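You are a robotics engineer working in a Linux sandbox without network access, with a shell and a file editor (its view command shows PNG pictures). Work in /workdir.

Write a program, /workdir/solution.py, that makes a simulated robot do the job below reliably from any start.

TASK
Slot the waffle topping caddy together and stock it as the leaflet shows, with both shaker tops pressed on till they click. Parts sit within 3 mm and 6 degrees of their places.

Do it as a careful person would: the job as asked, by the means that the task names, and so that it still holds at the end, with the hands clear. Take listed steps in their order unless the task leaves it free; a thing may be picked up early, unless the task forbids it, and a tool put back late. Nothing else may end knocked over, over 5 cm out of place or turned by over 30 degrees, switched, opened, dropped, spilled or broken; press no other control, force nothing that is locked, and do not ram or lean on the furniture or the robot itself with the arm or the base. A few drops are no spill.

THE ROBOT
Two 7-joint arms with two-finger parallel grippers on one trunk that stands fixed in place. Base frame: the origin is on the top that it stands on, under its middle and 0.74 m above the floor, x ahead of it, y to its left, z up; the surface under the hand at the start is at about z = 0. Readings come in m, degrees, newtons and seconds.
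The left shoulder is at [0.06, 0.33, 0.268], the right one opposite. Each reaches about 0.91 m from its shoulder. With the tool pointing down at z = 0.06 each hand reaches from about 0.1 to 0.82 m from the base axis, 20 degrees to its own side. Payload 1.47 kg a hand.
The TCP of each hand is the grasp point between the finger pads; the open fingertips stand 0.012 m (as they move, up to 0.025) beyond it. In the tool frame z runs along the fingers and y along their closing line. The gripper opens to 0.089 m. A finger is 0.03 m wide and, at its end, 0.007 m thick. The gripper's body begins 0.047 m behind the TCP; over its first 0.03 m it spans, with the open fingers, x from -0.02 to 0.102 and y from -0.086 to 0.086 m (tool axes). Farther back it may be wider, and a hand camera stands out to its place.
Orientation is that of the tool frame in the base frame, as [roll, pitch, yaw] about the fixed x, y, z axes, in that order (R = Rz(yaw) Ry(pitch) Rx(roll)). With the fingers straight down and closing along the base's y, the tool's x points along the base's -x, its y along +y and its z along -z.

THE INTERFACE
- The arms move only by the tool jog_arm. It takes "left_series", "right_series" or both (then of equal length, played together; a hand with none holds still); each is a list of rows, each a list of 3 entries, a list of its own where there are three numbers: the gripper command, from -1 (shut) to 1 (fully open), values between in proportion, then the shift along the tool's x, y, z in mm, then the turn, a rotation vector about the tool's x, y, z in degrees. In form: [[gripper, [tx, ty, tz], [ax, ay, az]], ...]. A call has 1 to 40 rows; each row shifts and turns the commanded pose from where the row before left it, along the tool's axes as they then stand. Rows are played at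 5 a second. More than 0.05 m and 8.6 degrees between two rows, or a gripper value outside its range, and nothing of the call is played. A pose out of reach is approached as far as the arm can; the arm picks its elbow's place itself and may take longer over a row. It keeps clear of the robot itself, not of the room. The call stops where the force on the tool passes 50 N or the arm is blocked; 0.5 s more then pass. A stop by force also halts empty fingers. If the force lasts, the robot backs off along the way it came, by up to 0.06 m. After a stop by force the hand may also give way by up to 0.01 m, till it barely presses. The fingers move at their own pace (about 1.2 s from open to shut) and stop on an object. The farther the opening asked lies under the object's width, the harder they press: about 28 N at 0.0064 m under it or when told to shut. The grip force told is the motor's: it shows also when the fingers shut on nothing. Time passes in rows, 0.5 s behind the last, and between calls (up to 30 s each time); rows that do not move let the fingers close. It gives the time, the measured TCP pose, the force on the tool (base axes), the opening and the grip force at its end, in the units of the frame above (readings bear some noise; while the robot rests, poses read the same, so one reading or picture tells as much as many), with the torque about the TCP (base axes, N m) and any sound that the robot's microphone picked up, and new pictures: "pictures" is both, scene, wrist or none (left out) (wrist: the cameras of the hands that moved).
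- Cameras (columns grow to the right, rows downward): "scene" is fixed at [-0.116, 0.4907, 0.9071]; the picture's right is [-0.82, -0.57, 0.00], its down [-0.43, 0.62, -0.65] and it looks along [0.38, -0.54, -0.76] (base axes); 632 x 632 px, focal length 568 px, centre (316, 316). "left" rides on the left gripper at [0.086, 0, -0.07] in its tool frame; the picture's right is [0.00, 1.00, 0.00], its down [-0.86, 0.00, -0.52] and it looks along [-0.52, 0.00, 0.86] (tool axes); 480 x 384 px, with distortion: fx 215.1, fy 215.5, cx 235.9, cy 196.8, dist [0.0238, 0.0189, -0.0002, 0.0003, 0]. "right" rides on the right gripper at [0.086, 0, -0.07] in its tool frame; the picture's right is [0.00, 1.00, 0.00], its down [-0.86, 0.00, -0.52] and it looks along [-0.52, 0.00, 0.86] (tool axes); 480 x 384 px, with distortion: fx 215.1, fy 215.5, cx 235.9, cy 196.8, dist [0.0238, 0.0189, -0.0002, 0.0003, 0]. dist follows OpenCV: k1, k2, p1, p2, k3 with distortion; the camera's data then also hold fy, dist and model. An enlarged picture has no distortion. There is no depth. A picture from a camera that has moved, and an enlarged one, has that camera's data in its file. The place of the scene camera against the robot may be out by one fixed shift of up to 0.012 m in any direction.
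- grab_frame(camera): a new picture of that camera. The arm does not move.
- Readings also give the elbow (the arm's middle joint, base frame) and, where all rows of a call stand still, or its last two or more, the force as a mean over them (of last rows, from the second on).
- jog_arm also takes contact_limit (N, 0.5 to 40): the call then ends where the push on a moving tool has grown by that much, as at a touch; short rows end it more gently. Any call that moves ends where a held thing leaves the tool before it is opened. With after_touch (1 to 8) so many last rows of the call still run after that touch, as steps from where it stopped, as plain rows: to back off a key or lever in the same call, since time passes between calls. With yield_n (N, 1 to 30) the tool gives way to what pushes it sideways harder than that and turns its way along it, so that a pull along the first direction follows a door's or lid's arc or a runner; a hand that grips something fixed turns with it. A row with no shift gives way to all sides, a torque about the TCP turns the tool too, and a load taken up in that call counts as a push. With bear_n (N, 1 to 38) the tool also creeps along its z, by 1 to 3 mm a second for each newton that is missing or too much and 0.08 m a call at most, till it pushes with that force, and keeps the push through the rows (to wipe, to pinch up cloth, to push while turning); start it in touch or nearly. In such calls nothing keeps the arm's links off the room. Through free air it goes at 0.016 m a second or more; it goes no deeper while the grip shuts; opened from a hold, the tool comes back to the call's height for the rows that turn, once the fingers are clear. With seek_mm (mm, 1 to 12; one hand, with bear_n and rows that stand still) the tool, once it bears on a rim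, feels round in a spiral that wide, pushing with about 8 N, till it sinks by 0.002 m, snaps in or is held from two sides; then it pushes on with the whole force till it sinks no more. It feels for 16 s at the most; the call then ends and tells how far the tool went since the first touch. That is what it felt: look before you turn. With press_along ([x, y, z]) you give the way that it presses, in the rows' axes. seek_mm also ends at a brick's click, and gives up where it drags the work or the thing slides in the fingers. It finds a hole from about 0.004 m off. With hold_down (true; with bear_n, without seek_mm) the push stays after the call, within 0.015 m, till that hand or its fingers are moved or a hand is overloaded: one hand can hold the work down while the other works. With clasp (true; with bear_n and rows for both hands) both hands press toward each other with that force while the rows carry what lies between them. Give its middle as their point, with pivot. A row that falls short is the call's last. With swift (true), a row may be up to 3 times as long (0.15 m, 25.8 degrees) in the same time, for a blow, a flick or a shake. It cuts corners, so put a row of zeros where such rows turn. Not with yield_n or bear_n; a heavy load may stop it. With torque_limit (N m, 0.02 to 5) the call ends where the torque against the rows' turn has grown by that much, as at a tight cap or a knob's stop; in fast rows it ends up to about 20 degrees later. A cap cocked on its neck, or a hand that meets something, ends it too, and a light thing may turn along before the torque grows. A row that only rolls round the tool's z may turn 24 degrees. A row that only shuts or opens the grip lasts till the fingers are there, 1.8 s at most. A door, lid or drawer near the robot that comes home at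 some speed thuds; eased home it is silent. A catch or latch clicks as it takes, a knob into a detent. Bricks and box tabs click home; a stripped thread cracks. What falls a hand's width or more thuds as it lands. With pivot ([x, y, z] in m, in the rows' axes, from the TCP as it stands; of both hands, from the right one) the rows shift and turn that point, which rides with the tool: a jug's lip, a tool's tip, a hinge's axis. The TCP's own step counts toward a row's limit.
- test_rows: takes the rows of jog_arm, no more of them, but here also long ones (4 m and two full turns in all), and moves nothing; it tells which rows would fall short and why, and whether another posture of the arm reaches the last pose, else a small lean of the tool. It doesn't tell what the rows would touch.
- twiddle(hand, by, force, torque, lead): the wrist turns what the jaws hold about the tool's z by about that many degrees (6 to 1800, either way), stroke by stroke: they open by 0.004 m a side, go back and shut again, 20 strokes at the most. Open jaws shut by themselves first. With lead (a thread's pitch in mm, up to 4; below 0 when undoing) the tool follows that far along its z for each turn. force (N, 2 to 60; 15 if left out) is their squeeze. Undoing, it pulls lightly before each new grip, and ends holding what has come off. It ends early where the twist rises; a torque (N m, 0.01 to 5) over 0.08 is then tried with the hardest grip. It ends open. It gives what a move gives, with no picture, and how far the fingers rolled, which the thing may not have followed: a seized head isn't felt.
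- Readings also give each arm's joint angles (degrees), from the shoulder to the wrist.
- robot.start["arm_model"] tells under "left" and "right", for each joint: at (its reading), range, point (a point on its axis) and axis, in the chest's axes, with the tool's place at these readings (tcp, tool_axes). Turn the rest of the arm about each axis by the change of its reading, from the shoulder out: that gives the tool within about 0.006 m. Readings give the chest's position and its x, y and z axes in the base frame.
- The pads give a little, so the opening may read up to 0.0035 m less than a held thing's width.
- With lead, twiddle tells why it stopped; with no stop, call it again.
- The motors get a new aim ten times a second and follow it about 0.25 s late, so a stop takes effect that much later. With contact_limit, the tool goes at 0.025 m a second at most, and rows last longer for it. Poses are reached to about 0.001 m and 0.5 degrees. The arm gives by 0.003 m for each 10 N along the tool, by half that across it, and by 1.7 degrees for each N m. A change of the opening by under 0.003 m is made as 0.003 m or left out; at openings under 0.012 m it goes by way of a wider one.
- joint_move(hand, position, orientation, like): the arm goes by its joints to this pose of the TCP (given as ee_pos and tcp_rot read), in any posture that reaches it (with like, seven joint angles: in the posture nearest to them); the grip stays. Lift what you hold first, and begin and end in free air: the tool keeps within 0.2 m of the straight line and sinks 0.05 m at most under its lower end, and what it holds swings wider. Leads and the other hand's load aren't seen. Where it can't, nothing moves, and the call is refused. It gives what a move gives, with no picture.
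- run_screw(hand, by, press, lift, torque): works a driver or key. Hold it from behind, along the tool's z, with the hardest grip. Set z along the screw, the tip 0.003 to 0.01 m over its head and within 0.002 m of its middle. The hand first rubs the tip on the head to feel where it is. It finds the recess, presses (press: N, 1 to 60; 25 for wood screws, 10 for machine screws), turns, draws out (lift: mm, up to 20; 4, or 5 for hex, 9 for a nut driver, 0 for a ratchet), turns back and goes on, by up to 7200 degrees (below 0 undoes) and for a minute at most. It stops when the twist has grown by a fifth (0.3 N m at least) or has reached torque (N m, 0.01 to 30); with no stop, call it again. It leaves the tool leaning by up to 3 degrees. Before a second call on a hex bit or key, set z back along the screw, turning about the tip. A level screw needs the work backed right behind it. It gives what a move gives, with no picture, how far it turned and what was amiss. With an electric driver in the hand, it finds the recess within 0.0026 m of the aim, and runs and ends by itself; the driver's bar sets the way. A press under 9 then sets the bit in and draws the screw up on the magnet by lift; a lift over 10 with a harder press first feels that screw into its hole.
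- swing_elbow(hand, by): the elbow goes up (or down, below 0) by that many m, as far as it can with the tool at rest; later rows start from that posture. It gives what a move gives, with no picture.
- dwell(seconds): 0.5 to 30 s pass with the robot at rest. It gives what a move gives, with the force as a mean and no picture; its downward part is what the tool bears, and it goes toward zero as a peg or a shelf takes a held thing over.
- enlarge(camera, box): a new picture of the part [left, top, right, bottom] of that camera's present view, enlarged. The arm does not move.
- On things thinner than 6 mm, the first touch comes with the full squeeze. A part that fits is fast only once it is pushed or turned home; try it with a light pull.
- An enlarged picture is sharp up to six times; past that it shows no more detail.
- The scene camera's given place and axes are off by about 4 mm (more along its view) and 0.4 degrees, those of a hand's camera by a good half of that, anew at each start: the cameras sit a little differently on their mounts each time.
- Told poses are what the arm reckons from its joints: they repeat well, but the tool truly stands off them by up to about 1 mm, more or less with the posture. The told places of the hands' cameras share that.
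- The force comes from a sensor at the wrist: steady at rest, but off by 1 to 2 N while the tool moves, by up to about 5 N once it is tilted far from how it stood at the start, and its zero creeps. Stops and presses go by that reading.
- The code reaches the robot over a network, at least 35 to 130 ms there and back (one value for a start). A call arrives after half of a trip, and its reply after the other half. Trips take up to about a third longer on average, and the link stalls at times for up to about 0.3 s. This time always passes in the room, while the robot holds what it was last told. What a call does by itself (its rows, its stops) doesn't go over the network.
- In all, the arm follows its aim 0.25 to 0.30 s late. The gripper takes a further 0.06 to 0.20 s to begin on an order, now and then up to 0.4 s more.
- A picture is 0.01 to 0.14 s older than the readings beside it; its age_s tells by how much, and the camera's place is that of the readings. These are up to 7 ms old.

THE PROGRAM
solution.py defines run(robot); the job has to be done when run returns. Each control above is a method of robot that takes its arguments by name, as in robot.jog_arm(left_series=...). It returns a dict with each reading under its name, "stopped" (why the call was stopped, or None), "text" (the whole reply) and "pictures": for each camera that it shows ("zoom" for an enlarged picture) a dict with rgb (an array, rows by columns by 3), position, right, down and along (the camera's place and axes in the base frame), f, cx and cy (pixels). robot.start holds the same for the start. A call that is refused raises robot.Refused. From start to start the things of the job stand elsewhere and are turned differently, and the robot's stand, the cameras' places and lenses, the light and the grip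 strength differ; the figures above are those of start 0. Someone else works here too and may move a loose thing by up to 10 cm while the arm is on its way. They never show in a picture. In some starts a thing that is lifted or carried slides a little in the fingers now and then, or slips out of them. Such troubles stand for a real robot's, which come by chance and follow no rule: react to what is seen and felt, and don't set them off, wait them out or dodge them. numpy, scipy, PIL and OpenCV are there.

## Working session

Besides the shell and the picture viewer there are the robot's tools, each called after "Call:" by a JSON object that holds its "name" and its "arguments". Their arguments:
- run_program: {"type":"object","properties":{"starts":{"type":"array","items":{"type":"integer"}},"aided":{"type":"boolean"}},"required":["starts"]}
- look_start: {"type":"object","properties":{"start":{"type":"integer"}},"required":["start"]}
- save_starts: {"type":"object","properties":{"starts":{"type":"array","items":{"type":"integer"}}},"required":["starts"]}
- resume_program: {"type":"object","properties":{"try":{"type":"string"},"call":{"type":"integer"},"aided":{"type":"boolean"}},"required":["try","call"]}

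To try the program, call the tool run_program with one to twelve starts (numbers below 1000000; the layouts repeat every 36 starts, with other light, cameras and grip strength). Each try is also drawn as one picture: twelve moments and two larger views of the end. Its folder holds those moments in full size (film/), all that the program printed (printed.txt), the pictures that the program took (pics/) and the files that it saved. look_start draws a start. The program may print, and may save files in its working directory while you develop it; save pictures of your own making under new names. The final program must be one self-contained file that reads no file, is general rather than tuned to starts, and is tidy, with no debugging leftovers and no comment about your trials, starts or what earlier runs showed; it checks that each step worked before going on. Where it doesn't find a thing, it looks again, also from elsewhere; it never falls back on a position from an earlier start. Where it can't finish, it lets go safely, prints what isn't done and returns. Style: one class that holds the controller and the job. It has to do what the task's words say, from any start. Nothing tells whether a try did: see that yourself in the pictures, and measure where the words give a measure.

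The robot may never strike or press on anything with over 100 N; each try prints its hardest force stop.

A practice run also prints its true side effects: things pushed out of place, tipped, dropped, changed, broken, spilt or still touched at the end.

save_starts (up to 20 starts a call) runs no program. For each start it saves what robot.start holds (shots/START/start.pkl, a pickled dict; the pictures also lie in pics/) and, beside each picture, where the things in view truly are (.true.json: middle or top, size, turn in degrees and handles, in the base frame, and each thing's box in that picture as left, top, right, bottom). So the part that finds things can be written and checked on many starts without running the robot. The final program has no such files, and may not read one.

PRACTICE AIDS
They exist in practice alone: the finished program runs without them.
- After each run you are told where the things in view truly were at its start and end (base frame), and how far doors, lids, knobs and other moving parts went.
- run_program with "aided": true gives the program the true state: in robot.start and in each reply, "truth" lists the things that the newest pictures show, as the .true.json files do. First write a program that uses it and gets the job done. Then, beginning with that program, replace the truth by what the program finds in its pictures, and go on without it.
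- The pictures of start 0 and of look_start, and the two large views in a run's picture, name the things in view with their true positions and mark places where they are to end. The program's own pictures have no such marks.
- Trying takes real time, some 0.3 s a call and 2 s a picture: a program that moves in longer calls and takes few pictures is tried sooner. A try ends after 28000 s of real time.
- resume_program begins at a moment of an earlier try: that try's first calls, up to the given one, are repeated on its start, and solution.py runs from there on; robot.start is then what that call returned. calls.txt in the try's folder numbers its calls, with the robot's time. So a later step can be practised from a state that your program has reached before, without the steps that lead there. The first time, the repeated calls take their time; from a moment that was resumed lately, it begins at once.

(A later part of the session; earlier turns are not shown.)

```bash
cd /workdir && cat src/50_job.py
```

```text
    # ---------------------------------------------------------------- handling

    @staticmethod
    def hover_height(thing):
        """How far over its grip the hand stands to look at a thing."""
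        return height_of(thing.kind) - GRIPS[thing.kind][2] + 25

    @staticmethod
    def sight_pose(thing, goal):
        """Where a part is held while its seat is measured."""
        return shifted(goal @ frame(10 * (thing.name in STOCK)), z={"top": 75, "sign": 40}.get(thing.kind, ENTRY[thing.kind] + 12))

    def crowded_by_board(self, thing):
        """The way from the handle board to a divider that stands so close that the knuckles don't fit between."""
        board = self.things["board"]
        if thing.kind == "divider" and not (board.placed or fallen(board.pose) or fallen(thing.pose)):
            offset = carried(inverse(thing.pose), board.pose[:3, 3])
            if abs(offset[1]) < 75 and abs(offset[0]) < 100:
                return -np.sign(offset[1]) * thing.pose[:3, 1]
        return None

    def approach(self, thing, option):
        """The tool's poses for taking a thing: where it looks, the way near, the way down to the grip and the way out."""
        pick, away = thing.pose @ frame(yaw=option.spin) @ option.grasp, self.crowded_by_board(thing)
        if fallen(thing.pose):
            look = pick @ frame(z=-self.hover_height(thing))
            return SimpleNamespace(look=look, near=[look @ frame(z=15)], down=[pick], out=[look])
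        look = shifted(pick, z=self.hover_height(thing))
        if away is None:
            return SimpleNamespace(look=look, near=[shifted(look, z=-15)], down=[pick], out=[shifted(pick, z=12 + 2 * thing.pose[2, 3])])

        # Next to the handle board the tool comes tilted away from it, so that a knuckle passes the handle's bar.
        def tilted(angle, about):
            return frame(*about) @ turn(*np.cross((0, 0, 1), away) * angle) @ frame(*-about) @ pick

        steep, held = tilted(12, carried(pick, (0, 0, tip_reach(6))) + (0, 0, 8)), tilted(4, thing.pose[:3, 3])
        drawn = held @ frame(z=-20)
        return SimpleNamespace(look=shifted(look, z=70), near=[shifted(steep, *away * side + (0, 0, up)) for side, up in ((12, 80), (12, 22), (0, 21))],
                               down=[shifted(steep, z=5), held], out=[drawn, shifted(drawn, *away * 14 + (0, 0, 12)), shifted(pick, *away * 24 + (0, 0, 45))])

    def choose(self, thing, goals, hands):
        """Brings the hand that can best take a thing to one of its goals over the thing, and returns how it will do so."""
        options = self.options(thing, goals, hands)
        for hand in dict.fromkeys(option.hand for option in options):
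            own, failures = [option for option in options if option.hand == hand], []
            self.use(hand)
            self.overlook(hand, thing.pose, np.clip(self.polar(hand, self.approach(thing, own[0]).look)[2], -120, 120))
            for option in own:
                if (option.spin, option.index) in failures or len(failures) > 60:
                    continue
                self.opening[hand], poses = option.opening, self.approach(thing, option)
                there = self.way_to(hand, poses.look)
                taking = [*there, *poses.near, *poses.down, *poses.out]
                over = self.sight_pose(thing, option.goal) @ option.grasp
                onward = self.route(hand, taking[-1], over, self.loaded_points(thing.kind, option.grasp, option.width), self.prisms((thing.name,)))
                if self.reaches(hand, [*taking, *onward, option.goal @ option.grasp]):
                    self.set_fingers(hand, option.opening)
                    self.go(hand, there)
                    return option
                failures.append(None if self.reaches(hand, taking) else (option.spin, option.index))
        return None

    def confirm(self, hand, thing, play):
        """Makes sure that a thing still stands within some play of where it was last seen."""
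        before = thing.pose
        thing.lost = not self.locate(hand, thing)
        if thing.lost or apart(thing.pose, before) > play:
            raise RuntimeError(f"the {thing.name} has moved")

    def grip(self, thing, option):
        """Shuts the fingers on a thing, coming from the place to look at it."""
        hand = option.hand
        self.confirm(hand, thing, 8)
        self.wait(1.5)
        self.confirm(hand, thing, 2.5)
        thing.tried.append((hand, option.index))
        poses = self.approach(thing, option)
        self.go(hand, [*poses.near[:-1], shifted(poses.near[-1], z=4)], 15)
        self.settle(hand, poses.near[-1], np.array([0, 0, tip_reach(option.opening)]), min((option.opening - option.width) / 8, 0.8))
        self.move(hand, poses.down, 2 if fallen(thing.pose) else 5, contact_limit=5)
        if norm(self.tool(hand)[:3, 3] - poses.down[-1][:3, 3]) > (2 if self.reading["stopped"] else 3):
            self.move(hand, poses.near[::-1], 8)
            thing.lost = fallen(thing.pose)
            raise RuntimeError(f"the {hand} hand can't get to the {thing.name}")
        self.set_fingers(hand, 0)
        if abs(self.gap(hand) - option.width + 1) > 3.2:
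            thing.lost = True
            raise RuntimeError(f"the {hand} hand missed the {thing.name}")
        x, _, z = (inverse(self.tool(hand)) @ thing.pose - inverse(option.grasp))[:3, 3]
        thing.pose = self.tool(hand) @ frame(x, 0, z) @ inverse(option.grasp)
        thing.placed, thing.held, thing.origin, self.load[hand] = False, option, thing.pose, thing
        # A squeezed thing looks displaced; by how much is seen while it still stands.
        seen = self.see_load(hand) if thing.kind in ROUND else None
        thing.distortion = np.eye(4) if seen is None else inverse(thing.pose) @ seen
        return poses.out

    def take(self, thing, goals, hands):
        """Picks a thing up so that it can be set at one of its goals, and returns how; None if no arm can do both."""
        option = self.choose(thing, goals, hands)
        if option:
            self.go(option.hand, self.grip(thing, option), 7)
        return option

    def release(self, hand):
        """Opens a hand a little and takes it off its load, backwards first if one finger is under the load."""
        thing, self.load[hand] = self.load[hand], None
        if thing.kind == "top" and lies_low(self.aim[hand]):
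            # Drawn backwards on its edge, a top turns in the fingers until it will tip onto its rim.
            self.move(hand, [shifted(self.aim[hand], *-12 * self.aim[hand][:2, 2], -5)], 1, contact_limit=14)
        self.set_fingers(hand, min(thing.held.width + (5.5 if thing.kind in ROUND else 9), thing.held.opening))
        back = self.aim[hand] @ frame(z=-25 * (abs(self.aim[hand][2, 1]) > 0.5))
        self.go(hand, [back, shifted(back, z=self.hover_height(thing))], 8)

    def set_down(self, hand, spots):
        """Puts what a hand holds on the table, at the first of some spots that it can reach."""
        thing = self.load[hand]
        grasp = inverse(thing.pose) @ self.tool(hand)
        for spot in spots:
            way = self.way_to(hand, shifted(spot, z=14) @ grasp)
            room = self.clearance(carried(spot @ grasp, self.hand_points(thing.held.opening)), self.prisms((thing.name,)))
            if (room > 3 or len(spots) == 1) and self.reaches(hand, way + [spot @ grasp]):
                self.carry(hand, way[-1])
                self.lower(hand, 45, 1, 4)
                thing.pose, thing.lost = spot, fallen(spot)
                return self.release(hand)
        raise RuntimeError(f"there is no room to set the {thing.name} down")

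    def let_go(self):
        """Empties the hand that is in use, gently, and takes it up."""
        hand = self.hand
        thing = self.load[hand]
        if thing:
            grasp = inverse(thing.pose) @ self.tool(hand)
            spots = self.free_spots(thing, [thing.held.goal if fallen(thing.held.goal) else frame()])
            spots = [spot for spot in spots if np.isfinite(self.strain(hand, spot @ grasp)) and apart(spot, thing.pose) > 15]
            with suppress(RuntimeError):
                self.set_down(hand, sorted(spots, key=lambda spot: self.strain(hand, spot @ grasp) + apart(spot, thing.pose) / 30))
        if self.load[hand] and fallen(thing.origin):
            with suppress(RuntimeError):
                self.set_down(hand, [thing.origin])
        if self.load[hand]:
            with suppress(RuntimeError):
                self.lower(hand, 300, 5, 4)
            thing.lost, self.load[hand] = True, None
        if self.opening[hand] == 0:
            self.set_fingers(hand, self.gap(hand) + 8)
        self.move(hand, [at_height(self.aim[hand], max(self.aim[hand][2, 3], 200))], 10)

    # --------------------------------------------------------------------- job

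    def seats(self, thing):
        """What a part goes into, and the poses in the frame of that in which the part is in its place."""
        if thing.name in DIVIDERS:
            return self.things["base"], [frame(GROOVE_X * DIVIDERS[thing.name], 0, FLOOR, yaw) for yaw in (90, -90)]
        if thing.name in STOCK:
            _, _, column, row = STOCK[thing.name]
            return self.things["base"], [frame(column * CELL_X, row * CELL_Y, FLOOR, 90 * row)]
        if thing.name in TOPS:
            return self.things[TOPS[thing.name]], [frame(z=TOP_SEAT, yaw=yaw) for yaw in (0, 30, -30)]
        if thing.name == "sign":
            return self.things["board"], [frame(z=SIGN_SEAT, yaw=yaw) for yaw in (0, 180)]
        return self.things["base"], [frame(z=FLOOR, yaw=yaw) for yaw in (0, 180)]

    def sight(self, hand, thing, anchor, seat):
        """Holds a part over its seat and measures both; returns the seat's pose and how the part is held."""
        base = self.things["base"]
        for _ in range(3):
            grasp = inverse(thing.pose) @ self.tool(hand)
            self.carry(hand, self.sight_pose(thing, anchor.pose @ seat) @ grasp)
            grasp, before = self.measure_grasp(hand), base.pose
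            if not self.locate(hand, base, 5, 2):
                base.lost = True
                self.search(base)
            elif apart(base.pose, before) < 4 and anchor is base:
                return base.pose @ seat, grasp
            elif apart(base.pose, before) < 4:
                play = (3, 3, 0, 0, 0, 0) if anchor.kind in ROUND else (0, 1.5, 0, 1, 0, 1)
                pose, quality = self.refine([self.look_at(hand, anchor)], anchor, play, anchor.pose)
                return (pose if quality >= GOOD_FIT[anchor.kind] else anchor.pose) @ seat, grasp
        raise RuntimeError("the base doesn't stay in its place")

    def insert(self, hand, thing, anchor, seat):
        """Lowers a held part into its seat, feeling for the way in with light taps."""
        entry = ENTRY[thing.kind]
        for x, y in TAPS[:6 * len(thing.tried)]:
            goal, grasp = self.sight(hand, thing, anchor, seat)

            def height():
                return (self.tool(hand) @ inverse(grasp))[2, 3] - goal[2, 3]

            self.settle(hand, shifted(goal @ frame(x, y), z=entry + 4) @ grasp, inverse(grasp)[:3, 3])
            if self.lower(hand, 12 if thing.kind == "board" else 8.5, 1, 3):
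                if height() < 12 or self.lower(hand, height() - 5, 3, 8):
                    if thing.name in STOCK:
                        drift = (self.tool(hand) @ inverse(grasp) - goal)[:2, 3]
                        self.move(hand, [shifted(self.aim[hand], *-drift, -1)], 1, contact_limit=5)
                    self.lower(hand, height() + 4, 1, 5)
                if height() < 3.5:
                    return
            self.lift(hand, entry + 8 - height(), 5)
        raise RuntimeError(f"the {thing.name} doesn't go in")

    def press(self, top):
        """Presses a shaker top with the shut fingertips, harder and harder until it clicks."""
        hand = self.hand
        self.set_fingers(hand, 0)
        poses = [frame(*top.pose[:2, 3], FLOOR + TOP_SEAT + height_of("top") + tip_reach(0), yaw) @ pointing_down(0) for yaw in range(0, 360, 15)]
        poses.sort(key=lambda pose: self.strain(hand, pose) + norm(rotation_vector(inverse(pose) @ self.aim[hand])) / 100)
        ways = (self.way_to(hand, shifted(pose, z=10)) for pose in poses[:8])
        way = next((way for way in ways if self.reaches(hand, way + [shifted(way[-1], z=-20)])), None)
        if way is None:
            raise RuntimeError(f"the {top.name} is out of reach for pressing")
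        self.go(hand, way)
        self.lower(hand, 16, 1.5, 4)
        clicked = False
        for force in (10, 16, 22, 28, 33, 38):
            self.move(hand, [self.aim[hand]] * 5, bear_n=force)
            clicked = any("snap" in line or "click" in line for line in self.reading["text"].split("\n") if line.startswith("heard"))
            if clicked:
                break
        self.aim[hand] = self.tool(hand)
        self.lift(hand, 50)
        if not clicked:
            raise RuntimeError(f"the {top.name} didn't click")

    def set_aside(self, thing):
        """Sets a part where there is room round it, and tells whether a hand could take it."""
        for attitudes in self.attitudes(thing):
            option = self.take(thing, self.free_spots(thing, attitudes), HANDS)
            if option:
                self.set_down(option.hand, [option.goal])
                return True
        return False

    def free(self, thing):
        """Makes a part that has fallen or is hard to get at easier to take: it is set aside, or its neighbour is, or it is dragged."""
        if thing.kind == "divider" and abs(thing.pose[2, 3] - REST_FLOOR) < 1 and not fallen(thing.pose):
            return self.slide_rest(thing)
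        middle = frame(*middle_of(thing.kind, thing.pose))
        if self.set_aside(thing) or not fallen(thing.pose) or self.in_caddy(middle):
            return
        for other in sorted(self.things.values(), key=lambda other: apart(other.pose, middle)):
            loose = other.kind in (*ROUND, "sign") and not (other.placed or other.lost or fallen(other.pose))
            if loose and apart(other.pose, middle) < 85 and self.attempt(other, self.set_aside):
                return
        self.drag(thing)

    def ways_clear(self, thing):
        """The shifts over the table that a fallen thing can make without pushing anything, first those that give it most room."""
        prisms, body = self.prisms((thing.name,)), carried(thing.pose, self.edges(thing.kind)[::2, 0])
        least, middle = min(self.clearance(body, prisms), 3) - 2.5, middle_of(thing.kind, thing.pose)[None]

        def room(shift):
            beside, above = self.separation(middle + shift, prisms)
            for_hand = min(np.min(beside + np.clip(above, -120, 0) / 2), self.column_room(middle + shift)[0] - 80)
            return min(for_hand, 2 * self.separation(body + shift, prisms)[0].min(), self.table_room(body + shift).min() - 20) - norm(shift) / 20

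        first = bearing(thing.pose[:, 2])
        shifts = [frame(yaw=first + yaw)[:3, 0] * length for yaw in range(0, 360, 15) for length in (20, 40, 60, 90, 120)]
        shifts = [shift for shift in shifts if min(self.clearance(body + shift * part / 12, prisms) for part in range(13)) > least]
        return sorted(shifts, key=room, reverse=True)

    def drag(self, thing):
        """Draws a fallen part away from what hems it in, with the fingertips pressed on its back."""
        back, prisms = carried(thing.pose, self.body_points(thing.kind))[:, 2].max(), self.prisms((thing.name,))
        waist = carried(thing.pose, (0, 0, PRISMS[thing.kind][0][-1] / 2))
        over = frame(*waist[:2], back + tip_reach(DRAG_GAP) - 3, bearing(thing.pose[:, 2]))
        rolls = thing.kind in ROUND and slant(thing.pose) < 135
        places = product((0, -22, 22), (0, 180)) if rolls else product([0], range(0, 360, 45))
        poses = [over @ frame(x, 0, 0, yaw) @ pointing_down(0) for x, yaw in places]
        choices = sorted((choice for choice in product(HANDS, poses) if self.strain(*choice) < 20), key=lambda choice: self.strain(*choice))
        points = self.hand_points(DRAG_GAP)
        for shift, (hand, pose) in product(self.ways_clear(thing), choices):
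            swept = np.vstack([carried(pose, points) + shift * part / 8 for part in range(9)])
            if self.clearance(swept, prisms) < 1 or self.column_room(swept).min() < 0 or self.strain(hand, shifted(pose, *shift)) > 20:
                continue
            self.use(hand)
            self.overlook(hand, thing.pose, np.clip(self.polar(hand, pose)[2], -120, 120))
            self.set_fingers(hand, DRAG_GAP)
            way = self.way_to(hand, shifted(pose, z=11))
            if self.reaches(hand, [*way, pose, shifted(pose, *shift)]):
                self.go(hand, way)
                thing.pose, thing.lost = shifted(thing.pose, *shift), True
                self.lower(hand, back + 6, 2, 3)
                self.move(hand, [shifted(self.aim[hand], *shift)], 3.1, bear_n=5)
                self.aim[hand] = self.tool(hand)
                return self.lift(hand, 40, 5)

    def slide_rest(self, divider):
        """Draws the rest a little away from the robot by the handle board that stands in it."""
        board = self.things["board"]
        away = min((divider.pose[:2, 3] - axis for axis, _ in self.columns()), key=norm)
        shift = frame(*away / norm(away) * self.rest_play)
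        option = self.rest_play and self.choose(board, [shift @ board.pose @ frame(yaw=yaw) for yaw in (0, 180)], self.calibrated)
        if option:
            self.grip(board, option)
            self.rest_play = 0
            for thing in (self.things[name] for name in ("rest", *DIVIDERS)):
                thing.pose = thing.pose if thing.placed else shift @ thing.pose
            self.go(option.hand, [shift @ self.aim[option.hand]], 2)
            self.release(option.hand)

    def make_room(self):
        """Frees the parts that would be hard to get at when their turn comes, with the caddy grown up beside them."""
        parts = [self.things[name] for name in STEPS]
        poses, hemmed_in = [thing.pose for thing in parts], []
        for thing in parts:
            anchor, seats = self.seats(thing)
            options = self.options(thing, [anchor.pose @ seat for seat in seats], self.calibrated)
            if not options or options[0].cost > 18:
                hemmed_in.append(thing)
            thing.pose = anchor.pose @ seats[0]
        for thing, pose in zip(parts, poses):
            thing.pose = pose
        for thing in hemmed_in:
            self.attempt(thing, self.free)

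    def bring(self, thing):
        """Takes a part from where it stands and puts it in its place."""
        anchor, seats = self.seats(thing)
        option = not fallen(thing.pose) and self.take(thing, [anchor.pose @ seat for seat in seats], self.calibrated)
        if not option:
            self.free(thing)
            raise RuntimeError(f"the {thing.name} couldn't be brought to its place in one go")
        seat = inverse(anchor.pose) @ option.goal
        self.insert(option.hand, thing, anchor, seat)
        thing.pose, thing.placed = anchor.pose @ seat, True
        self.release(option.hand)

    def peer_down(self, hand, thing):
        """Takes a hand's camera straight over a part of the caddy, if it gets there."""
        for twist in (0, 45, -45, 90, -90):
            pose = frame(yaw=bearing(self.aim[hand][:, 0]) + twist) @ pointing_down(-15)
            pose = shifted(pose, *at_height(thing.pose, 305)[:3, 3] - (pose @ self.mount[hand])[:3, 3])
            way = self.way_to(hand, pose)
            if self.column_room(carried(pose, self.envelope(hand))).min() > 10 and self.reaches(hand, way):
                return self.go(hand, way)

    def check(self, thing):
        """Makes sure by sight that a part sits in its place."""
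        base = self.things["base"]
        seat = inverse(base.pose) @ thing.pose
        loose = thing.name in (*STOCK, "sign")
        tolerance = min(1.9 + 0.2 * len(thing.tried) + 0.4 * thing.jolted, 2.6) if loose else 4
        for from_above in (thing.jolted, True):
            if from_above:
                self.peer_down(self.hand, thing)
            self.locate(self.hand, base, 4, 1.5)
            thing.pose = base.pose @ seat
            seen = self.locate(self.hand, thing, 1 if thing.colour == "wood" else 5, 2)
            if seen and apart(thing.pose, base.pose @ seat) < tolerance:
                thing.pose, thing.jolted = base.pose @ seat, False
                return
        thing.placed, thing.lost = False, not seen
        raise RuntimeError(f"the {thing.name} isn't in its place")

    def fit(self, thing):
        """Does one step of the leaflet."""
        if not thing.placed:
            self.bring(thing)
        self.check(thing)
        if thing.name in TOPS:
            self.press(thing)

    def attempt(self, thing, action):
        """Does something with a part, and tries again where it goes wrong."""
        for _ in range(15):
            try:
                if thing.lost:
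                    self.recover(thing)
                return action(thing)
            except RuntimeError as trouble:
                print(f"Trying again, as {trouble}.")
                self.let_go()
        raise RuntimeError(f"all attempts with the {thing.name} failed")

    def work(self):
        """Does the job, or as much of it as can be done."""
        remaining = list(STEPS)
        try:
            self.take_stock()
            self.make_room()
            for name in STEPS:
                self.attempt(self.things[name], self.fit)
                if name in TOPS:
                    del self.things[name]
                    self.things[TOPS[name]].kind = "capped"
                    self.attempt(self.things[TOPS[name]], self.fit)
                for thing in map(self.things.get, STOCK):
                    if thing.jolted:
                        self.attempt(thing, self.fit)
                remaining.remove(name)
        except (RuntimeError, self.robot.Refused) as trouble:
            print(f"Stopped, as {trouble}. Not done: {', '.join(remaining)}.")
        for hand in HANDS:
            with suppress(RuntimeError):
                self.park(hand)


def run(robot):
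    CaddyJob(robot).work()
```

```bash
cd /workdir && cat dev/x8.py dev/x5.py dev/x_aid.py dev/x_rec.py | head -200
```

```text
class Drop(Dev):
    """practice drops by opening the fingers; then the normal recovery"""
    todo=[]
    def carry(self,hand,pose):
        th=self.load[hand]
        if th.name not in self.todo: return super().carry(hand,pose)
        self.todo.remove(th.name); rng=self.rng
        way=self.low_way(hand,pose) if apart(pose,self.aim[hand])>40 else None
        if not way or not self.reaches(hand,way): way=self.way_to(hand,pose)
        P=subdivided([self.aim[hand],*way],35); tip=th.kind!='board' and rng.random()<TIP
        if tip:
            pr=self.prisms((th.name,)); k=int(np.argmax([min(self.separation(p[None,:3,3],pr)[0].min(),110)-p[2,3]/3 for p in P]))
            p=at_height(P[k],max(P[k][2,3],110)); tilts=[p@turn(s*35,0,0) for s in(1,-1)]
            t=max(tilts,key=lambda t:self.clearance(carried(t,self.envelope(hand)),pr))
            if self.clearance(carried(t,self.envelope(hand)),pr)>5 and self.reaches(hand,P[1:k+1]+[p,t]): self.go(hand,P[1:k+1]+[p,t],36)
            else: self.go(hand,P[1:k+1]+[p],36)
            self.load[hand]=None; self.set_fingers(hand,80)
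        else:
            rows=self.rows(hand,way,35); k=int(len(rows)-rng.uniform(1,7)) if rng.random()<.9 else int(len(rows)*rng.uniform(.05,1))
            rows=rows[:k+2]
            for r in rows[-3:]: r[0]=min(2*(GRIPS[th.kind][0]+22)/89-1,1)
            if len(rows)>40: self.robot.jog_arm(**{hand+'_series':rows[:-40]})
            b=self.tool(hand); self.reading=self.robot.jog_arm(**{hand+'_series':rows[-40:]})
            self.aim[hand]=self.tool(hand); self.opening[hand]=GRIPS[th.kind][0]+22; self.load[hand]=None; th.pose=self.tool(hand)@inverse(b)@th.pose
        th.lost=True; raise RuntimeError(f'DROPPED {th.name} tip={tip}')
    def make_room(self):
        super().make_room()
        self.rng=np.random.default_rng(SEED+int(abs(self.robot.start['right_ee_pos'][1])*1e4)+int(self.robot.start['pictures']['scene']['f']*100))
        self.todo=[STEPS[self.rng.choice(g)] for g in GROUPS]
SEED=3; TIP=0.0; GROUPS=[[5,6],[7,8],[9,10,11]]
Dev=Drop
import traceback as _tb
def _r(a,n=1): return np.round(np.asarray(a,float),n).tolist()
class Dev(CaddyJob):
    """logs only; the truth is never used for acting"""
    T=[]
    def L(self,*a): LOG(f"{self.reading['time_s']:.0f}",*a)
    def look(self,hand,points=None):
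        v=super().look(hand,points); self.T=self.robot.calls[-1][2].get('truth') or []
        v.n=sum(c[0]=='enlarge' for c in self.robot.calls)-1
        STATE[v.n]=(_copy.deepcopy(self.things),_copy.deepcopy(self.mount_error),dict(self.table_colour),v.gap); return v
    def terr(self,thing,pose):
        c=[t for t in self.T if NAMES.get(t['name'])==thing.kind.replace('capped','shaker')]
        if not c: return ''
        mid=carried(pose,(0,0,{'bottle':130,'capped':86}.get(thing.kind,height_of(thing.kind))/2))
        t=min(c,key=lambda t:norm(np.array(t['centre'])*1000-mid)); e=(mid-np.array(t['centre'])*1000)@self.tool(self.hand)[:3,:3]
        return f"err {_r(e)}"+(f" {wrapped(bearing(pose[:,0])-t['yaw'],180):.1f}" if thing.kind not in ROUND else '')+(f" TILT {t['tilt']}" if t['tilt'] else '')
    def refine(self,views,thing,spread,pivot):
        p,q=super().refine(views,thing,spread,pivot); d=inverse(thing.pose)@p; view=views[0]
        if len(views)>1: return p,q
        FITS.append((view.n,thing.name,thing.pose,spread,pivot,p,q))
        self.L(f" #{view.n}",view.hand[0],'held' if self.load[view.hand] is thing else 'see',thing.name,f"q{q:.2f} d",_r(d[:3,3]),_r(rotation_vector(d)),self.terr(thing,p)); return p,q
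    def examine(self,views,thing,guesses):
        s,p=super().examine(views,thing,guesses); EX.append(([v.n for v in views],thing.name,guesses,s,p))
        self.L('EXAMINE',thing.name,[v.n for v in views],len(guesses),f'{s:.2f} slant {slant(p):.0f}',_r(middle_of(thing.kind,p),0),self.terr(thing,p)); return s,p
    def calibrate(self,hand):
        super().calibrate(hand); e=self.mount_error[hand]; self.L('CAL',hand,hand in self.calibrated,_r(e[:3,3],2),_r(rotation_vector(e),2))
    def choose(self,thing,goals,hands):
        o=super().choose(thing,goals,hands)
        self.L('CHOOSE',thing.name,o and (o.hand,round(float(o.cost),1),o.spin,'grasp',o.index,_r(o.goal[:2,3],0)),_r(thing.pose[:2,3],0)); return o
    def lower(self,hand,depth,stride,limit):
        z=self.aim[hand][2,3]; f=super().lower(hand,depth,stride,limit); t=self.load[hand]
        self.L('  lower',round(depth,1),limit,'free' if f else f'STOP after {z-self.tool(hand)[2,3]:.1f}',t and f'foot {t.pose[2,3]:.1f}' or f'z {self.tool(hand)[2,3]:.1f}'); return f
    def move(self,hand,way,stride=40.,**o):
        try: return super().move(hand,way,stride,**o)
        finally:
            r=self.reading; h=[l for l in r['text'].split('\n') if l.startswith('heard')]
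            if 'bear_n' in o or h or (r['stopped'] and 'changed by as much' not in r['stopped']): self.L('  move',o,h,r[hand+'_contact_force'],round(self.tool(hand)[2,3],1),(r['stopped'] or '')[:110])
    def let_go(self):
        self.L('TROUBLE',_tb.format_exc().strip().split('\n')[-1]); super().let_go()
    def search(self,thing): self.L('SEARCH',thing.name); super().search(thing)
    def fit(self,thing): super().fit(thing); self.L('DONE',thing.name)
    def low_way(self,hand,end):
        W=super().low_way(hand,end); t=self.load[hand]; dz=t.pose[2,3]-self.tool(hand)[2,3]
        self.L('  LOW',self.reaches(hand,W),[round(p[2,3]+dz) for p in W]); return W
    def drag(self,thing):
        p=thing.pose; super().drag(thing); self.L('FREE-DRAG',thing.name,_r((thing.pose-p)[:2,3],0))
    def free(self,thing): self.L('FREE',thing.name); super().free(thing)
    def sight(self,hand,thing,anchor,seat): self.goal=super().sight(hand,thing,anchor,seat); return self.goal
    def insert(self,hand,thing,anchor,seat):
        super().insert(hand,thing,anchor,seat); e=inverse(self.goal[0])@self.tool(hand)@inverse(self.goal[1]); self.L('  MISS',thing.name,_r(e[:3,3]),_r(rotation_vector(e)))
    def park(self,hand):
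        if 'sign' in self.things and self.things['sign'].placed and not getattr(self,'ended',0):
            self.ended=1; self.overlook(self.hand,self.things['base'].pose); self.look_at(self.hand,self.things['base'],30); LOG('END',self.T)
        super().park(hand)
import copy as _copy
STATE={}; FITS=[]; EX=[]
def run(robot):
    robot=Rec(robot); j=Dev(robot)
    import builtins; pr=builtins.print
    globals()['print']=lambda *a:(LOG('PRINT',*a),None if a[0].startswith('Trying') else pr(*a))
    try: j.work()
    except Exception as e: LOG(_tb.format_exc()[-1500:]); pr('CRASH',repr(e))
    _pickle.dump((STATE,FITS),open('state.pkl','wb')); _pickle.dump((EX,j.bare_table),open('ex.pkl','wb')); robot.save()
NAMES={'cross divider':'divider','handle board':'board','toppings sign':'sign','shaker top':'top','caddy base':'base','divider rest':'rest','leaflet':'leaflet',
 'sugar shaker':'shaker','cinnamon shaker':'shaker','strawberry sauce bottle':'bottle','caramel sauce bottle':'bottle','sprinkles jar':'jar','blueberry jar':'jar'}
def tpose(t): return frame(t['centre'][0]*1000,t['centre'][1]*1000,t['foot_top_z'][0]*1000,t['yaw'])
import time as _time, pickle as _pickle
_LOG=[]
def LOG(*a):
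    _LOG.append(' '.join(str(x) for x in a))
    with open('log.txt','a') as f: f.write(_LOG[-1]+'\n')
def _strip(r):
    r=dict(r)
    if r.get('pictures'): r['pictures']={k:{a:b for a,b in p.items() if a!='rgb'} for k,p in r['pictures'].items()}
    return r
class Rec:
    def __init__(s,robot): s.robot=robot; s.start=robot.start; s.Refused=robot.Refused; s.calls=[]; s.t=_time.time()
    def __getattr__(s,name):
        f=getattr(s.robot,name)
        def call(**k):
            t=_time.time()
            try: r=f(**k)
            except s.Refused as e:
                s.calls.append((name,k,str(e),_time.time()-t,len(_LOG))); LOG('REFUSED',name,str(e)[:150]); raise
            s.calls.append((name,k,_strip(r),_time.time()-t,len(_LOG))); return r
        return call
    def save(s):
        _pickle.dump((_strip(s.start),s.calls),open('rec.pkl','wb'))
        T={}
        for c in s.calls: T[c[0]]=T.get(c[0],0)+c[3]
        LOG('WALL',round(_time.time()-s.t),{k:(sum(c[0]==k for c in s.calls),round(v)) for k,v in T.items()})
```

```bash
cd /workdir && cat src/30_see.py
```

```text
    # ------------------------------------------------------------------ seeing

    @staticmethod
    def camera_pose(picture):
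        pose = frame(*1000 * np.array(picture["position"]))
        pose[:3, :3] = Rotation.from_matrix(np.array([picture[axis] for axis in ("right", "down", "along")]).T).as_matrix()
        return pose

    def look(self, hand, points=None):
        """An undistorted picture from a hand's camera, enlarged as far as keeps the given points in it."""
        lens = self.robot.start["pictures"][hand]
        size = np.array(lens["rgb"].shape[1::-1])
        low, high = np.zeros(2), size
        if points is not None:
            seen = carried(inverse(self.tool(hand) @ self.mount[hand]), points)
            pixels = np.clip(lens["f"] * seen[:, :2] / np.maximum(seen[:, 2:], 1) + (lens["cx"], lens["cy"]), 0, size)
            half = size / 2 * np.clip(np.max(np.ptp(pixels, axis=0) / size), 1 / 6, 1)
            middle = np.clip((pixels.min(0) + pixels.max(0)) / 2, half, size - half)
            low, high = middle - half, middle + half
        picture = self.robot.enlarge(camera=hand, box=[int(round(v)) for v in (*low, *high)])["pictures"]["zoom"]
        return self.view(hand, picture)

    def view(self, hand, picture):
        told = self.camera_pose(picture)
        return SimpleNamespace(hand=hand, rgb=np.asarray(picture["rgb"], np.float32), told=told, tool=told @ inverse(self.mount[hand]),
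                               gap=self.gap(hand), f=picture["f"], centre=np.array([picture["cx"], picture["cy"]]) - 0.5)

    def camera(self, view):
        return view.told @ self.mount_error[view.hand]

    @staticmethod
    def pixels(view, seen):
        """Where points of the camera's frame lie in a view."""
        return view.f * seen[..., :2] / np.maximum(seen[..., 2:], 1) + view.centre

    @staticmethod
    def sample(image, pixels):
        pixels = pixels.astype(np.float32)
        return cv2.remap(image, pixels[..., 0], pixels[..., 1], cv2.INTER_LINEAR, borderMode=cv2.BORDER_REPLICATE)

    def likeness(self, hand, rgb, colour, faint=False):
        """How well pixels match a colour, or a faint shade of it, from 0 to 1; colours are taken against the table's."""
        logs = np.log(rgb + 4) - self.table_colour[hand]
        light, chroma = logs[..., 1], logs[..., ::2] - logs[..., 1:2]
        saturation = norm(chroma, axis=-1)
        if colour == "table":
            return ramp(saturation, 0.11, 0.06) * ramp(light, -0.8, -0.55) * ramp(light, 0.36, 0.24)
        if colour == "white":
            return ramp(norm(chroma - (0.035, -0.055), axis=-1), 0.11, 0.07) * ramp(light, 0.1, 0.32)
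        if colour == "cream":
            return ramp(norm(chroma - (0.04, -0.08), axis=-1), 0.07, 0.04) * ramp(light, -0.1, 0.15)
        hue, tolerance, least, most = COLOURS[colour]
        if faint:
            tolerance, least = 1.3 * tolerance, 0.17
        off = np.abs(wrapped(np.degrees(np.arctan2(chroma[..., 1], chroma[..., 0])) - hue))
        return ramp(off, 1.3 * tolerance, 0.8 * tolerance) * ramp(saturation, 0.7 * least, 1.1 * least) * ramp(saturation, 1.1 * most, 0.9 * most)

    @staticmethod
    @lru_cache
    def edges(kind):
        """Points along the edges of a thing, each with its direction and the normals of the two faces that meet there."""
        if kind in PLATES:
            thickness, half = PLATES[kind]
            outline = [(-x, z) for x, z in half] + half[::-1]
            rings = np.array([[(x, y, z) for x, z in outline] for y in (-thickness / 2, thickness / 2)], float)
        else:
            angles = np.radians(np.arange(0, 360, 8))
            rings = np.array([np.c_[r * np.cos(angles), r * np.sin(angles), 0 * angles + z] for r, z in PROFILES[kind]])
        following = np.roll(rings, -1, axis=1)
        cap = np.broadcast_to(rings[-1].mean(0) - rings[0].mean(0), rings[:1].shape)
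        faces = np.concatenate([-cap, np.cross(following - rings, np.roll(rings, -1, axis=0) - rings)[:-1], cap])
        faces /= norm(faces, axis=-1, keepdims=True)
        sides = faces[1:-1]
        lines = np.concatenate([np.stack([following, rings, faces[:-1], faces[1:]], 2).reshape(-1, 4, 3),
                                np.stack([rings[:-1], rings[1:], np.roll(sides, 1, axis=1), sides], 2).reshape(-1, 4, 3)])
        if kind == "base":
            corners = np.array([(x * INNER_X, y * INNER_Y, RIM) for x, y in ((1, 1), (-1, 1), (-1, -1), (1, -1))])
            inner = [(b, a, (0, 0, 1), np.cross((0, 0, 1), b - a) / norm(b - a)) for a, b in zip(corners, np.roll(corners, -1, 0))]
            lines = np.concatenate([lines, inner])
        found = []
        for start, end, one, other in lines:
            length = norm(end - start)
            count = max(int(length / (1.2 if length < 20 and kind in PLATES else 3)), 1) * bool(start[0] or end[0])
            found += [(start + (end - start) * (i + 0.5) / count, (end - start) / length, one, other) for i in range(count)]
        return np.array(found)

    @staticmethod
    @lru_cache
    def section(kind):
        """A map, four cells to the mm, of the half outline of a thing."""
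        half = PLATES[kind][1] if kind in PLATES else PROFILES[kind]
        corners = np.rint(4 * (np.array([(0, half[0][1]), *half, (0, half[-1][1])]) + (0, 1))).astype(np.int32)
        return cv2.erode(cv2.fillPoly(np.zeros((560, 560), np.uint8), [corners], 1), np.ones((3, 3))) > 0

    def within(self, kind, points):
        """Which points of a thing's own frame lie inside it."""
        x, y, z = np.moveaxis(points, -1, 0)
        cells = np.clip(np.rint(4 * np.array([z + 1, np.abs(x) if kind in PLATES else np.hypot(x, y)])), 0, 559).astype(int)
        return self.section(kind)[tuple(cells)] & (kind in ROUND or np.abs(y) < PLATES[kind][0] / 2 - 0.3)

    def hidden(self, view, thing, pose, points):
        """Which points of a thing are hidden in a view by the gripper, by other things or by the thing itself."""
        eye = carried(inverse(pose), self.camera(view)[:3, 3])
        rays = points[:, None] + np.linspace(0.1, 1, 30)[:, None] ** 2 * (eye - points)[:, None]
        x, y, z = np.moveaxis(carried(inverse(view.tool) @ pose, rays), -1, 0)
        outward = np.abs(y) - view.gap / 2
        ends = tip_reach(view.gap) + 3 - 36 * (outward > 15) - 0.6 * np.maximum(outward - 15, 0)
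        covered = (np.abs(x) < 18) & (outward > -1.5) & (z < ends) | (x < 40) & (z < -42)
        covered |= (carried(pose, rays)[..., 2] < height_of("rest")) & (thing.colour == "wood" and not fallen(pose))
        prisms = self.prisms((thing.name, "rest"), near=(carried(pose, (0, 0, 0)), 350))
        beside, above = self.separation(carried(pose, rays).reshape(-1, 3), prisms)
        covered |= (np.maximum(beside, above) < -0.5).any(1).reshape(x.shape)
        return (covered | self.within(thing.kind, rays) & (thing.kind != "base")).any(1)

    def measure(self, view, thing, pose, reach):
        """Finds the edges of the picture that lie within reach of a thing's edges, square to them."""
        camera = self.camera(view)
        points, along, one, other = self.edges(thing.kind).transpose(1, 0, 2)
        sight = carried(inverse(pose), camera[:3, 3]) - points
        front = np.stack([np.sum(sight * one, 1), np.sum(sight * other, 1)]) > 0
        bend = np.sum(one * other, 1, keepdims=True)
        inner = (thing.kind == "base") & np.all(np.abs(points[:, :2]) < (99, 63), 1)
        outline = (front[0] != front[1]) | inner
        crease = front.all(0) & (bend[:, 0] < 0.9) & (thing.kind != "base")
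        to_camera = inverse(camera) @ pose
        at = self.pixels(view, carried(to_camera, points))
        keep = (outline | crease) & (np.sum(np.cross(one, other) * along, 1) > 0)
        keep &= np.all((at > 4) & (at < np.array(view.rgb.shape[1::-1]) - 5), 1)
        keep[keep] = ~self.hidden(view, thing, pose, points[keep])
        if keep.sum() < 8:
            return None
        inward = np.where(front[0, :, None], bend * one - other, bend * other - one)[keep]
        points, at, outline = points[keep], at[keep], outline[keep]
        tangent = self.pixels(view, carried(to_camera, points + along[keep])) - at
        length = norm(tangent, axis=1, keepdims=True)
        tangent /= length + 1e-9
        normal = tangent[:, ::-1] * (1, -1)
        normal *= -np.sign(np.sum(normal * (self.pixels(view, carried(to_camera, points + inward)) - at), 1, keepdims=True))
        scale = view.f / np.median(carried(to_camera, points)[:, 2])
        steps = np.arange(-int(reach * scale) - 6, int(reach * scale) + 7)
        smooth = cv2.GaussianBlur(view.rgb ** 2, (0, 0), 0.7)
        line = at[:, None] + steps[:, None] * normal[:, None]
        linear = np.mean([self.sample(smooth, line + side * tangent[:, None]) for side in (-2, -1, 0, 1, 2)], 0)
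        profile = np.sqrt(linear)
        slope = norm(np.roll(linear, -1, 1) - np.roll(linear, 1, 1), axis=2)
        before, after = np.roll(slope, 1, 1), np.roll(slope, -1, 1)
        contrast = 75 * slope / ((profile.mean(2) + 5) * (profile.mean(2) + 50))
        strength = contrast ** 2 / (contrast ** 2 + 60) * (slope >= before) * (slope > after)
        strength[:, :3] = strength[:, -3:] = 0
        if thing.colour in COLOURS:
            glare, light = ramp(profile[..., 0], 244, 252), np.log(profile.mean(2) + 4)
            like = np.maximum(self.likeness(view.hand, profile, thing.colour, faint=True), glare * (thing.colour == "wood"))
            darker = ramp(np.roll(light, 3, 1) - np.roll(light, -3, 1), 0.05, 0.3)
            gate = np.roll(like, 2, 1) * np.where(outline[:, None], np.maximum(1 - np.roll(like, -3, 1), darker), 0.7)
            strength *= np.maximum(gate, 0.6 * (thing.kind in ROUND))
        offset = steps + np.clip((after - before) / (2 * (2 * slope - before - after) + 1e-6), -0.5, 0.5)
        return SimpleNamespace(view=view, points=points, at=at, normal=normal, scale=scale, steps=steps, offset=offset,
                               strength=strength, weight=ramp(length[:, 0] / scale, 0, 0.6))

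    def match(self, views, thing, placing, spread, search=True):
        """Fits a thing's edges to views.

        placing(values) gives the thing's pose and the error of the camera's mount; spread tells how far each
        value may be from zero. Returns the values and the share of the edges that was found.
        """
        spread, values, quality = np.array(spread, float), np.zeros(len(spread)), 0.0

        def moved(m, trial):
            pose, error = placing(trial)
            return np.sum((self.pixels(m.view, carried(inverse(m.view.told @ error) @ pose, m.points)) - m.at) * m.normal, 1)

        for window in ((None, 1.5, 0.7, 0.4) if search else (3.0, 3.0, 1.5, 0.7, 0.4)):
            reach = 2 * spread.max() if window is None else 3 * window
            measured = [m for m in (self.measure(view, thing, placing(values)[0], reach) for view in views) if m]
            if not measured:
                return values, 0.0
            rates = [np.stack([moved(m, values + step) - moved(m, values) for step in np.eye(len(values)) / 10], 1) * 10 for m in measured]
            if window is None:
                values = self.best_on_grid(measured, rates, spread)
                continue
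            change = np.zeros(len(values))
            for _ in range(5):
                normal, pull, found = np.diag(3 / spread ** 2), -3 * (values / spread ** 2), []
                for m, rate in zip(measured, rates):
                    sigma = max(window * m.scale, 0.9)
                    miss = m.offset - (moved(m, values) + rate @ change)[:, None]
                    support = m.strength * np.exp(-(miss / sigma) ** 2 / 2)
                    best = np.arange(len(miss)), support.argmax(1)
                    weight = m.weight * support[best] / sigma ** 2
                    normal += rate.T @ (rate * weight[:, None])
                    pull += rate.T @ (weight * (miss[best] + rate @ change))
                    found.append(np.c_[support[best] * m.weight, m.weight])
                change = np.linalg.solve(normal, pull)
            values = values + change
            quality = np.divide(*np.vstack(found).sum(0))
        return values, quality

    @staticmethod
    def best_on_grid(measured, rates, spread):
        """The values within their spread at which the most edges are met."""
        travel = np.sqrt(np.mean(np.vstack([rate / m.scale for m, rate in zip(measured, rates)]) ** 2, 0))
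        axes = [np.linspace(-s, s, 2 * min(int(s * t / 0.7) + 1, 10) + 1) for s, t in zip(spread, travel)]
        grid = np.stack(np.meshgrid(*axes), -1).reshape(-1, len(spread))
        score = np.zeros(len(grid))
        for m, rate in zip(measured, rates):
            width = 2 * int(0.7 * m.scale) + 1
            near = cv2.GaussianBlur(cv2.dilate(m.strength, np.ones((1, width))), (2 * width + 1, 1), 0) * m.weight[:, None]
            index = np.clip(np.rint(grid @ rate.T).astype(int) - m.steps[0], 0, len(m.steps) - 1)
            score += near[np.arange(len(near)), index].sum(1)
        return grid[np.argmax(score * (1 - 0.03 * np.sum((grid / spread) ** 2, 1)))]

    def match_holes(self, view, thing, placing, spread):
        """Fits the ring of holes in a shaker top to a view, as match does with edges."""
        spread = np.array(spread, float)

        def on_face(values, pixels):
            camera = inverse(placing(values)[0] @ frame(z=height_of(thing.kind))) @ self.camera(view)
            rays = np.c_[(pixels - view.centre) / view.f, np.ones(len(pixels))] @ camera[:3, :3].T
            return camera[:2, 3] - rays[:, :2] * camera[2, 3] / rays[:, 2:]

        size = view.f / norm(carried(placing(0 * spread)[0], (0, 0, height_of(thing.kind))) - view.told[:3, 3])
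        light = np.log(view.rgb.mean(2) + 4)
        spots = cv2.GaussianBlur(light, (0, 0), 1.4 * size) - cv2.GaussianBlur(light, (0, 0), 0.5 * size)
        rows, columns = np.nonzero((spots > 0.05) & (spots == cv2.dilate(spots, np.ones((2 * int(1.2 * size) + 1,) * 2))))
        dy, dx = np.gradient(spots)
        bends = np.c_[np.gradient(dx, axis=1)[rows, columns], np.gradient(dy, axis=0)[rows, columns]]
        pixels = np.c_[columns, rows] - np.clip(np.c_[dx[rows, columns], dy[rows, columns]] / np.minimum(bends, -1e-6), -1, 1)
        pixels = pixels[(bends.max(1) < 0.2 * bends.min(1)) & (norm(on_face(0 * spread, pixels), axis=1) < 2 * spread.max() + 12)]
        if len(pixels) < 7:
            return 0 * spread, 0.0
        places = on_face(0 * spread, pixels)
        middles = box_points(*[(-2 * spread.max(), 2 * spread.max())] * 2, (0, 0), 0.5)[::2, :2]
        misses = np.abs(norm(places - middles[:, None], axis=2) - HOLE_RING)
        ring = pixels[misses[np.exp(-misses ** 2).sum(1).argmax()] < 1.3]
        if len(ring) < 7:
            return 0 * spread, 0.0

        def residuals(values):
            holes = on_face(values, ring) @ (1, 1j)
            phase = np.mean(np.exp(12j * np.angle(holes)))
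            return np.r_[np.abs(holes) - HOLE_RING, np.angle(np.exp(12j * np.angle(holes)) / phase) * HOLE_RING / 12, 0.05 * values / spread]

        values = least_squares(lambda v: np.r_[residuals(v)[:len(ring)], 0.05 * v / spread], 0 * spread, loss="soft_l1", f_scale=0.2).x
        fit = least_squares(residuals, values, loss="cauchy", f_scale=0.15)
        count = np.sum(np.hypot(*fit.fun[:2 * len(ring)].reshape(2, -1)) < 0.5)
        return fit.x, count / 12 * (count >= 7)

    def refine(self, views, thing, spread, pivot):
        """A thing's pose from views and how well it fits; spread gives its play along and about the axes of a pivot."""
        free = np.flatnonzero(spread)

        def placing(values):
            return pivot @ nudge(values @ np.eye(6)[free]) @ inverse(pivot) @ thing.pose, self.mount_error[views[0].hand]

        if thing.kind in ("top", "capped") and len(views) == 1 and not fallen(thing.pose):
            values, quality = self.match_holes(views[0], thing, placing, np.array(spread)[free])
        else:
            values, quality = self.match(views, thing, placing, np.array(spread)[free], search=len(free) < 6)
        return placing(values)[0], quality

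    def look_at(self, hand, thing, margin=12):
        """A picture that is filled by a thing and a margin round it."""
        length, width = np.max([(abs(x) + a + r, abs(y) + b + r) for x, y, a, b, r, _ in PRISMS[thing.kind]], 0) + margin
        return self.look(hand, carried(thing.pose, box_points((-length, length), (-width, width), (0, height_of(thing.kind)), 999)))

    def locate(self, hand, thing, shift=10.0, spin=4.0):
        """Brings the pose of a thing that may have been shifted up to date, and tells whether the thing was there."""
        spread = (shift, shift, 7 * (hand not in self.calibrated), 0, 0, spin * (thing.kind not in ROUND or fallen(thing.pose)))
        pivot = frame(*middle_of(thing.kind, thing.pose), bearing(thing.pose[:, int(thing.kind in ROUND)]))
        pose, quality = self.refine([self.look_at(hand, thing, shift + 6)], thing, spread, pivot)
        if quality < GOOD_FIT[thing.kind] * (0.7 if fallen(pose) else 1):
            return False
        self.note(thing, at_height(pose, thing.pose[2, 3]))
        return True

    def see_load(self, hand):
        """The pose in which a hand's camera sees its load, which may have slid and tipped in the fingers, or None."""
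        thing = self.load[hand]
        view, pivot = self.look_at(hand, thing), thing.pose @ frame(z=GRIPS[thing.kind][2])
        best, least = None, GOOD_FIT[thing.kind]
        for sag, slide, pitch, odds in ((0, 6, 2, 1), (0, 12, 12, 0.76), (16, 10, 20, 0.72)):
            spread = (slide, 1, slide + 2, 0, pitch, 0.5 * (thing.kind not in ROUND))
            pose, quality = self.refine([view], posed(thing, shifted(thing.pose, z=-sag)), spread, pivot)
            if odds * quality >= least:
                best, least = pose, odds * quality
        return best

    def measure_grasp(self, hand):
        """How the hand holds its load just now: the tool's pose in the frame of the thing."""
        thing, pose = self.load[hand], self.see_load(hand)
        thing.pose = shifted(thing.pose, z=-20) if pose is None else pose @ inverse(thing.distortion)
        grasp = inverse(thing.pose) @ self.tool(hand)
        if pose is None or norm(rotation_vector(inverse(grasp) @ thing.held.grasp)) > 14:
            raise RuntimeError(f"the {thing.name} sits askew in the {hand} hand")
        return grasp

    def calibrate(self, hand):
        """Finds how a hand's camera truly sits, from views of the base from many sides and heights."""
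        base = self.things["base"]
        azimuth, _, _ = self.polar(hand, base.pose)
        over = frame(*base.pose[:2, 3], 250, azimuth)
        poses = [over @ frame(yaw=twist) @ pointing_down(0) for twist in (-120, -60, 0, 60, 120)]
        poses += [at_height(pose, 130) for pose in poses[::-1]]
        poses = [pose for pose in poses if self.strain(hand, pose) < 6
                 and self.clearance(carried(pose, self.hand_points(20)), self.prisms()) > 20]
        if len(poses) < 3:
            return
        self.use(hand)
        self.overlook(hand, base.pose)
        self.opening[hand], views = 20, []
        for pose in poses:
            way = self.way_to(hand, pose)
            if self.reaches(hand, way):
                self.go(hand, way)
                if not views and not self.locate(hand, base):
                    self.search(base)
                    return
                views.append(self.look_at(hand, base))

        def placing(values):
            return base.pose @ frame(*values[:2], 0, values[2]), self.mount_error[hand] @ nudge(values[3:])

        for _ in range(3 * (len(views) >= 3)):
            values, quality = self.match(views, base, placing, (5, 5, 2, 3, 3, 3, 0.3, 0.3, 0.3), search=False)
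            base.pose, self.mount_error[hand] = placing(values)
        if len(views) >= 3 and quality >= GOOD_FIT["base"]:
            self.calibrated.append(hand)
        else:
            self.mount_error[hand] = np.eye(4)
```

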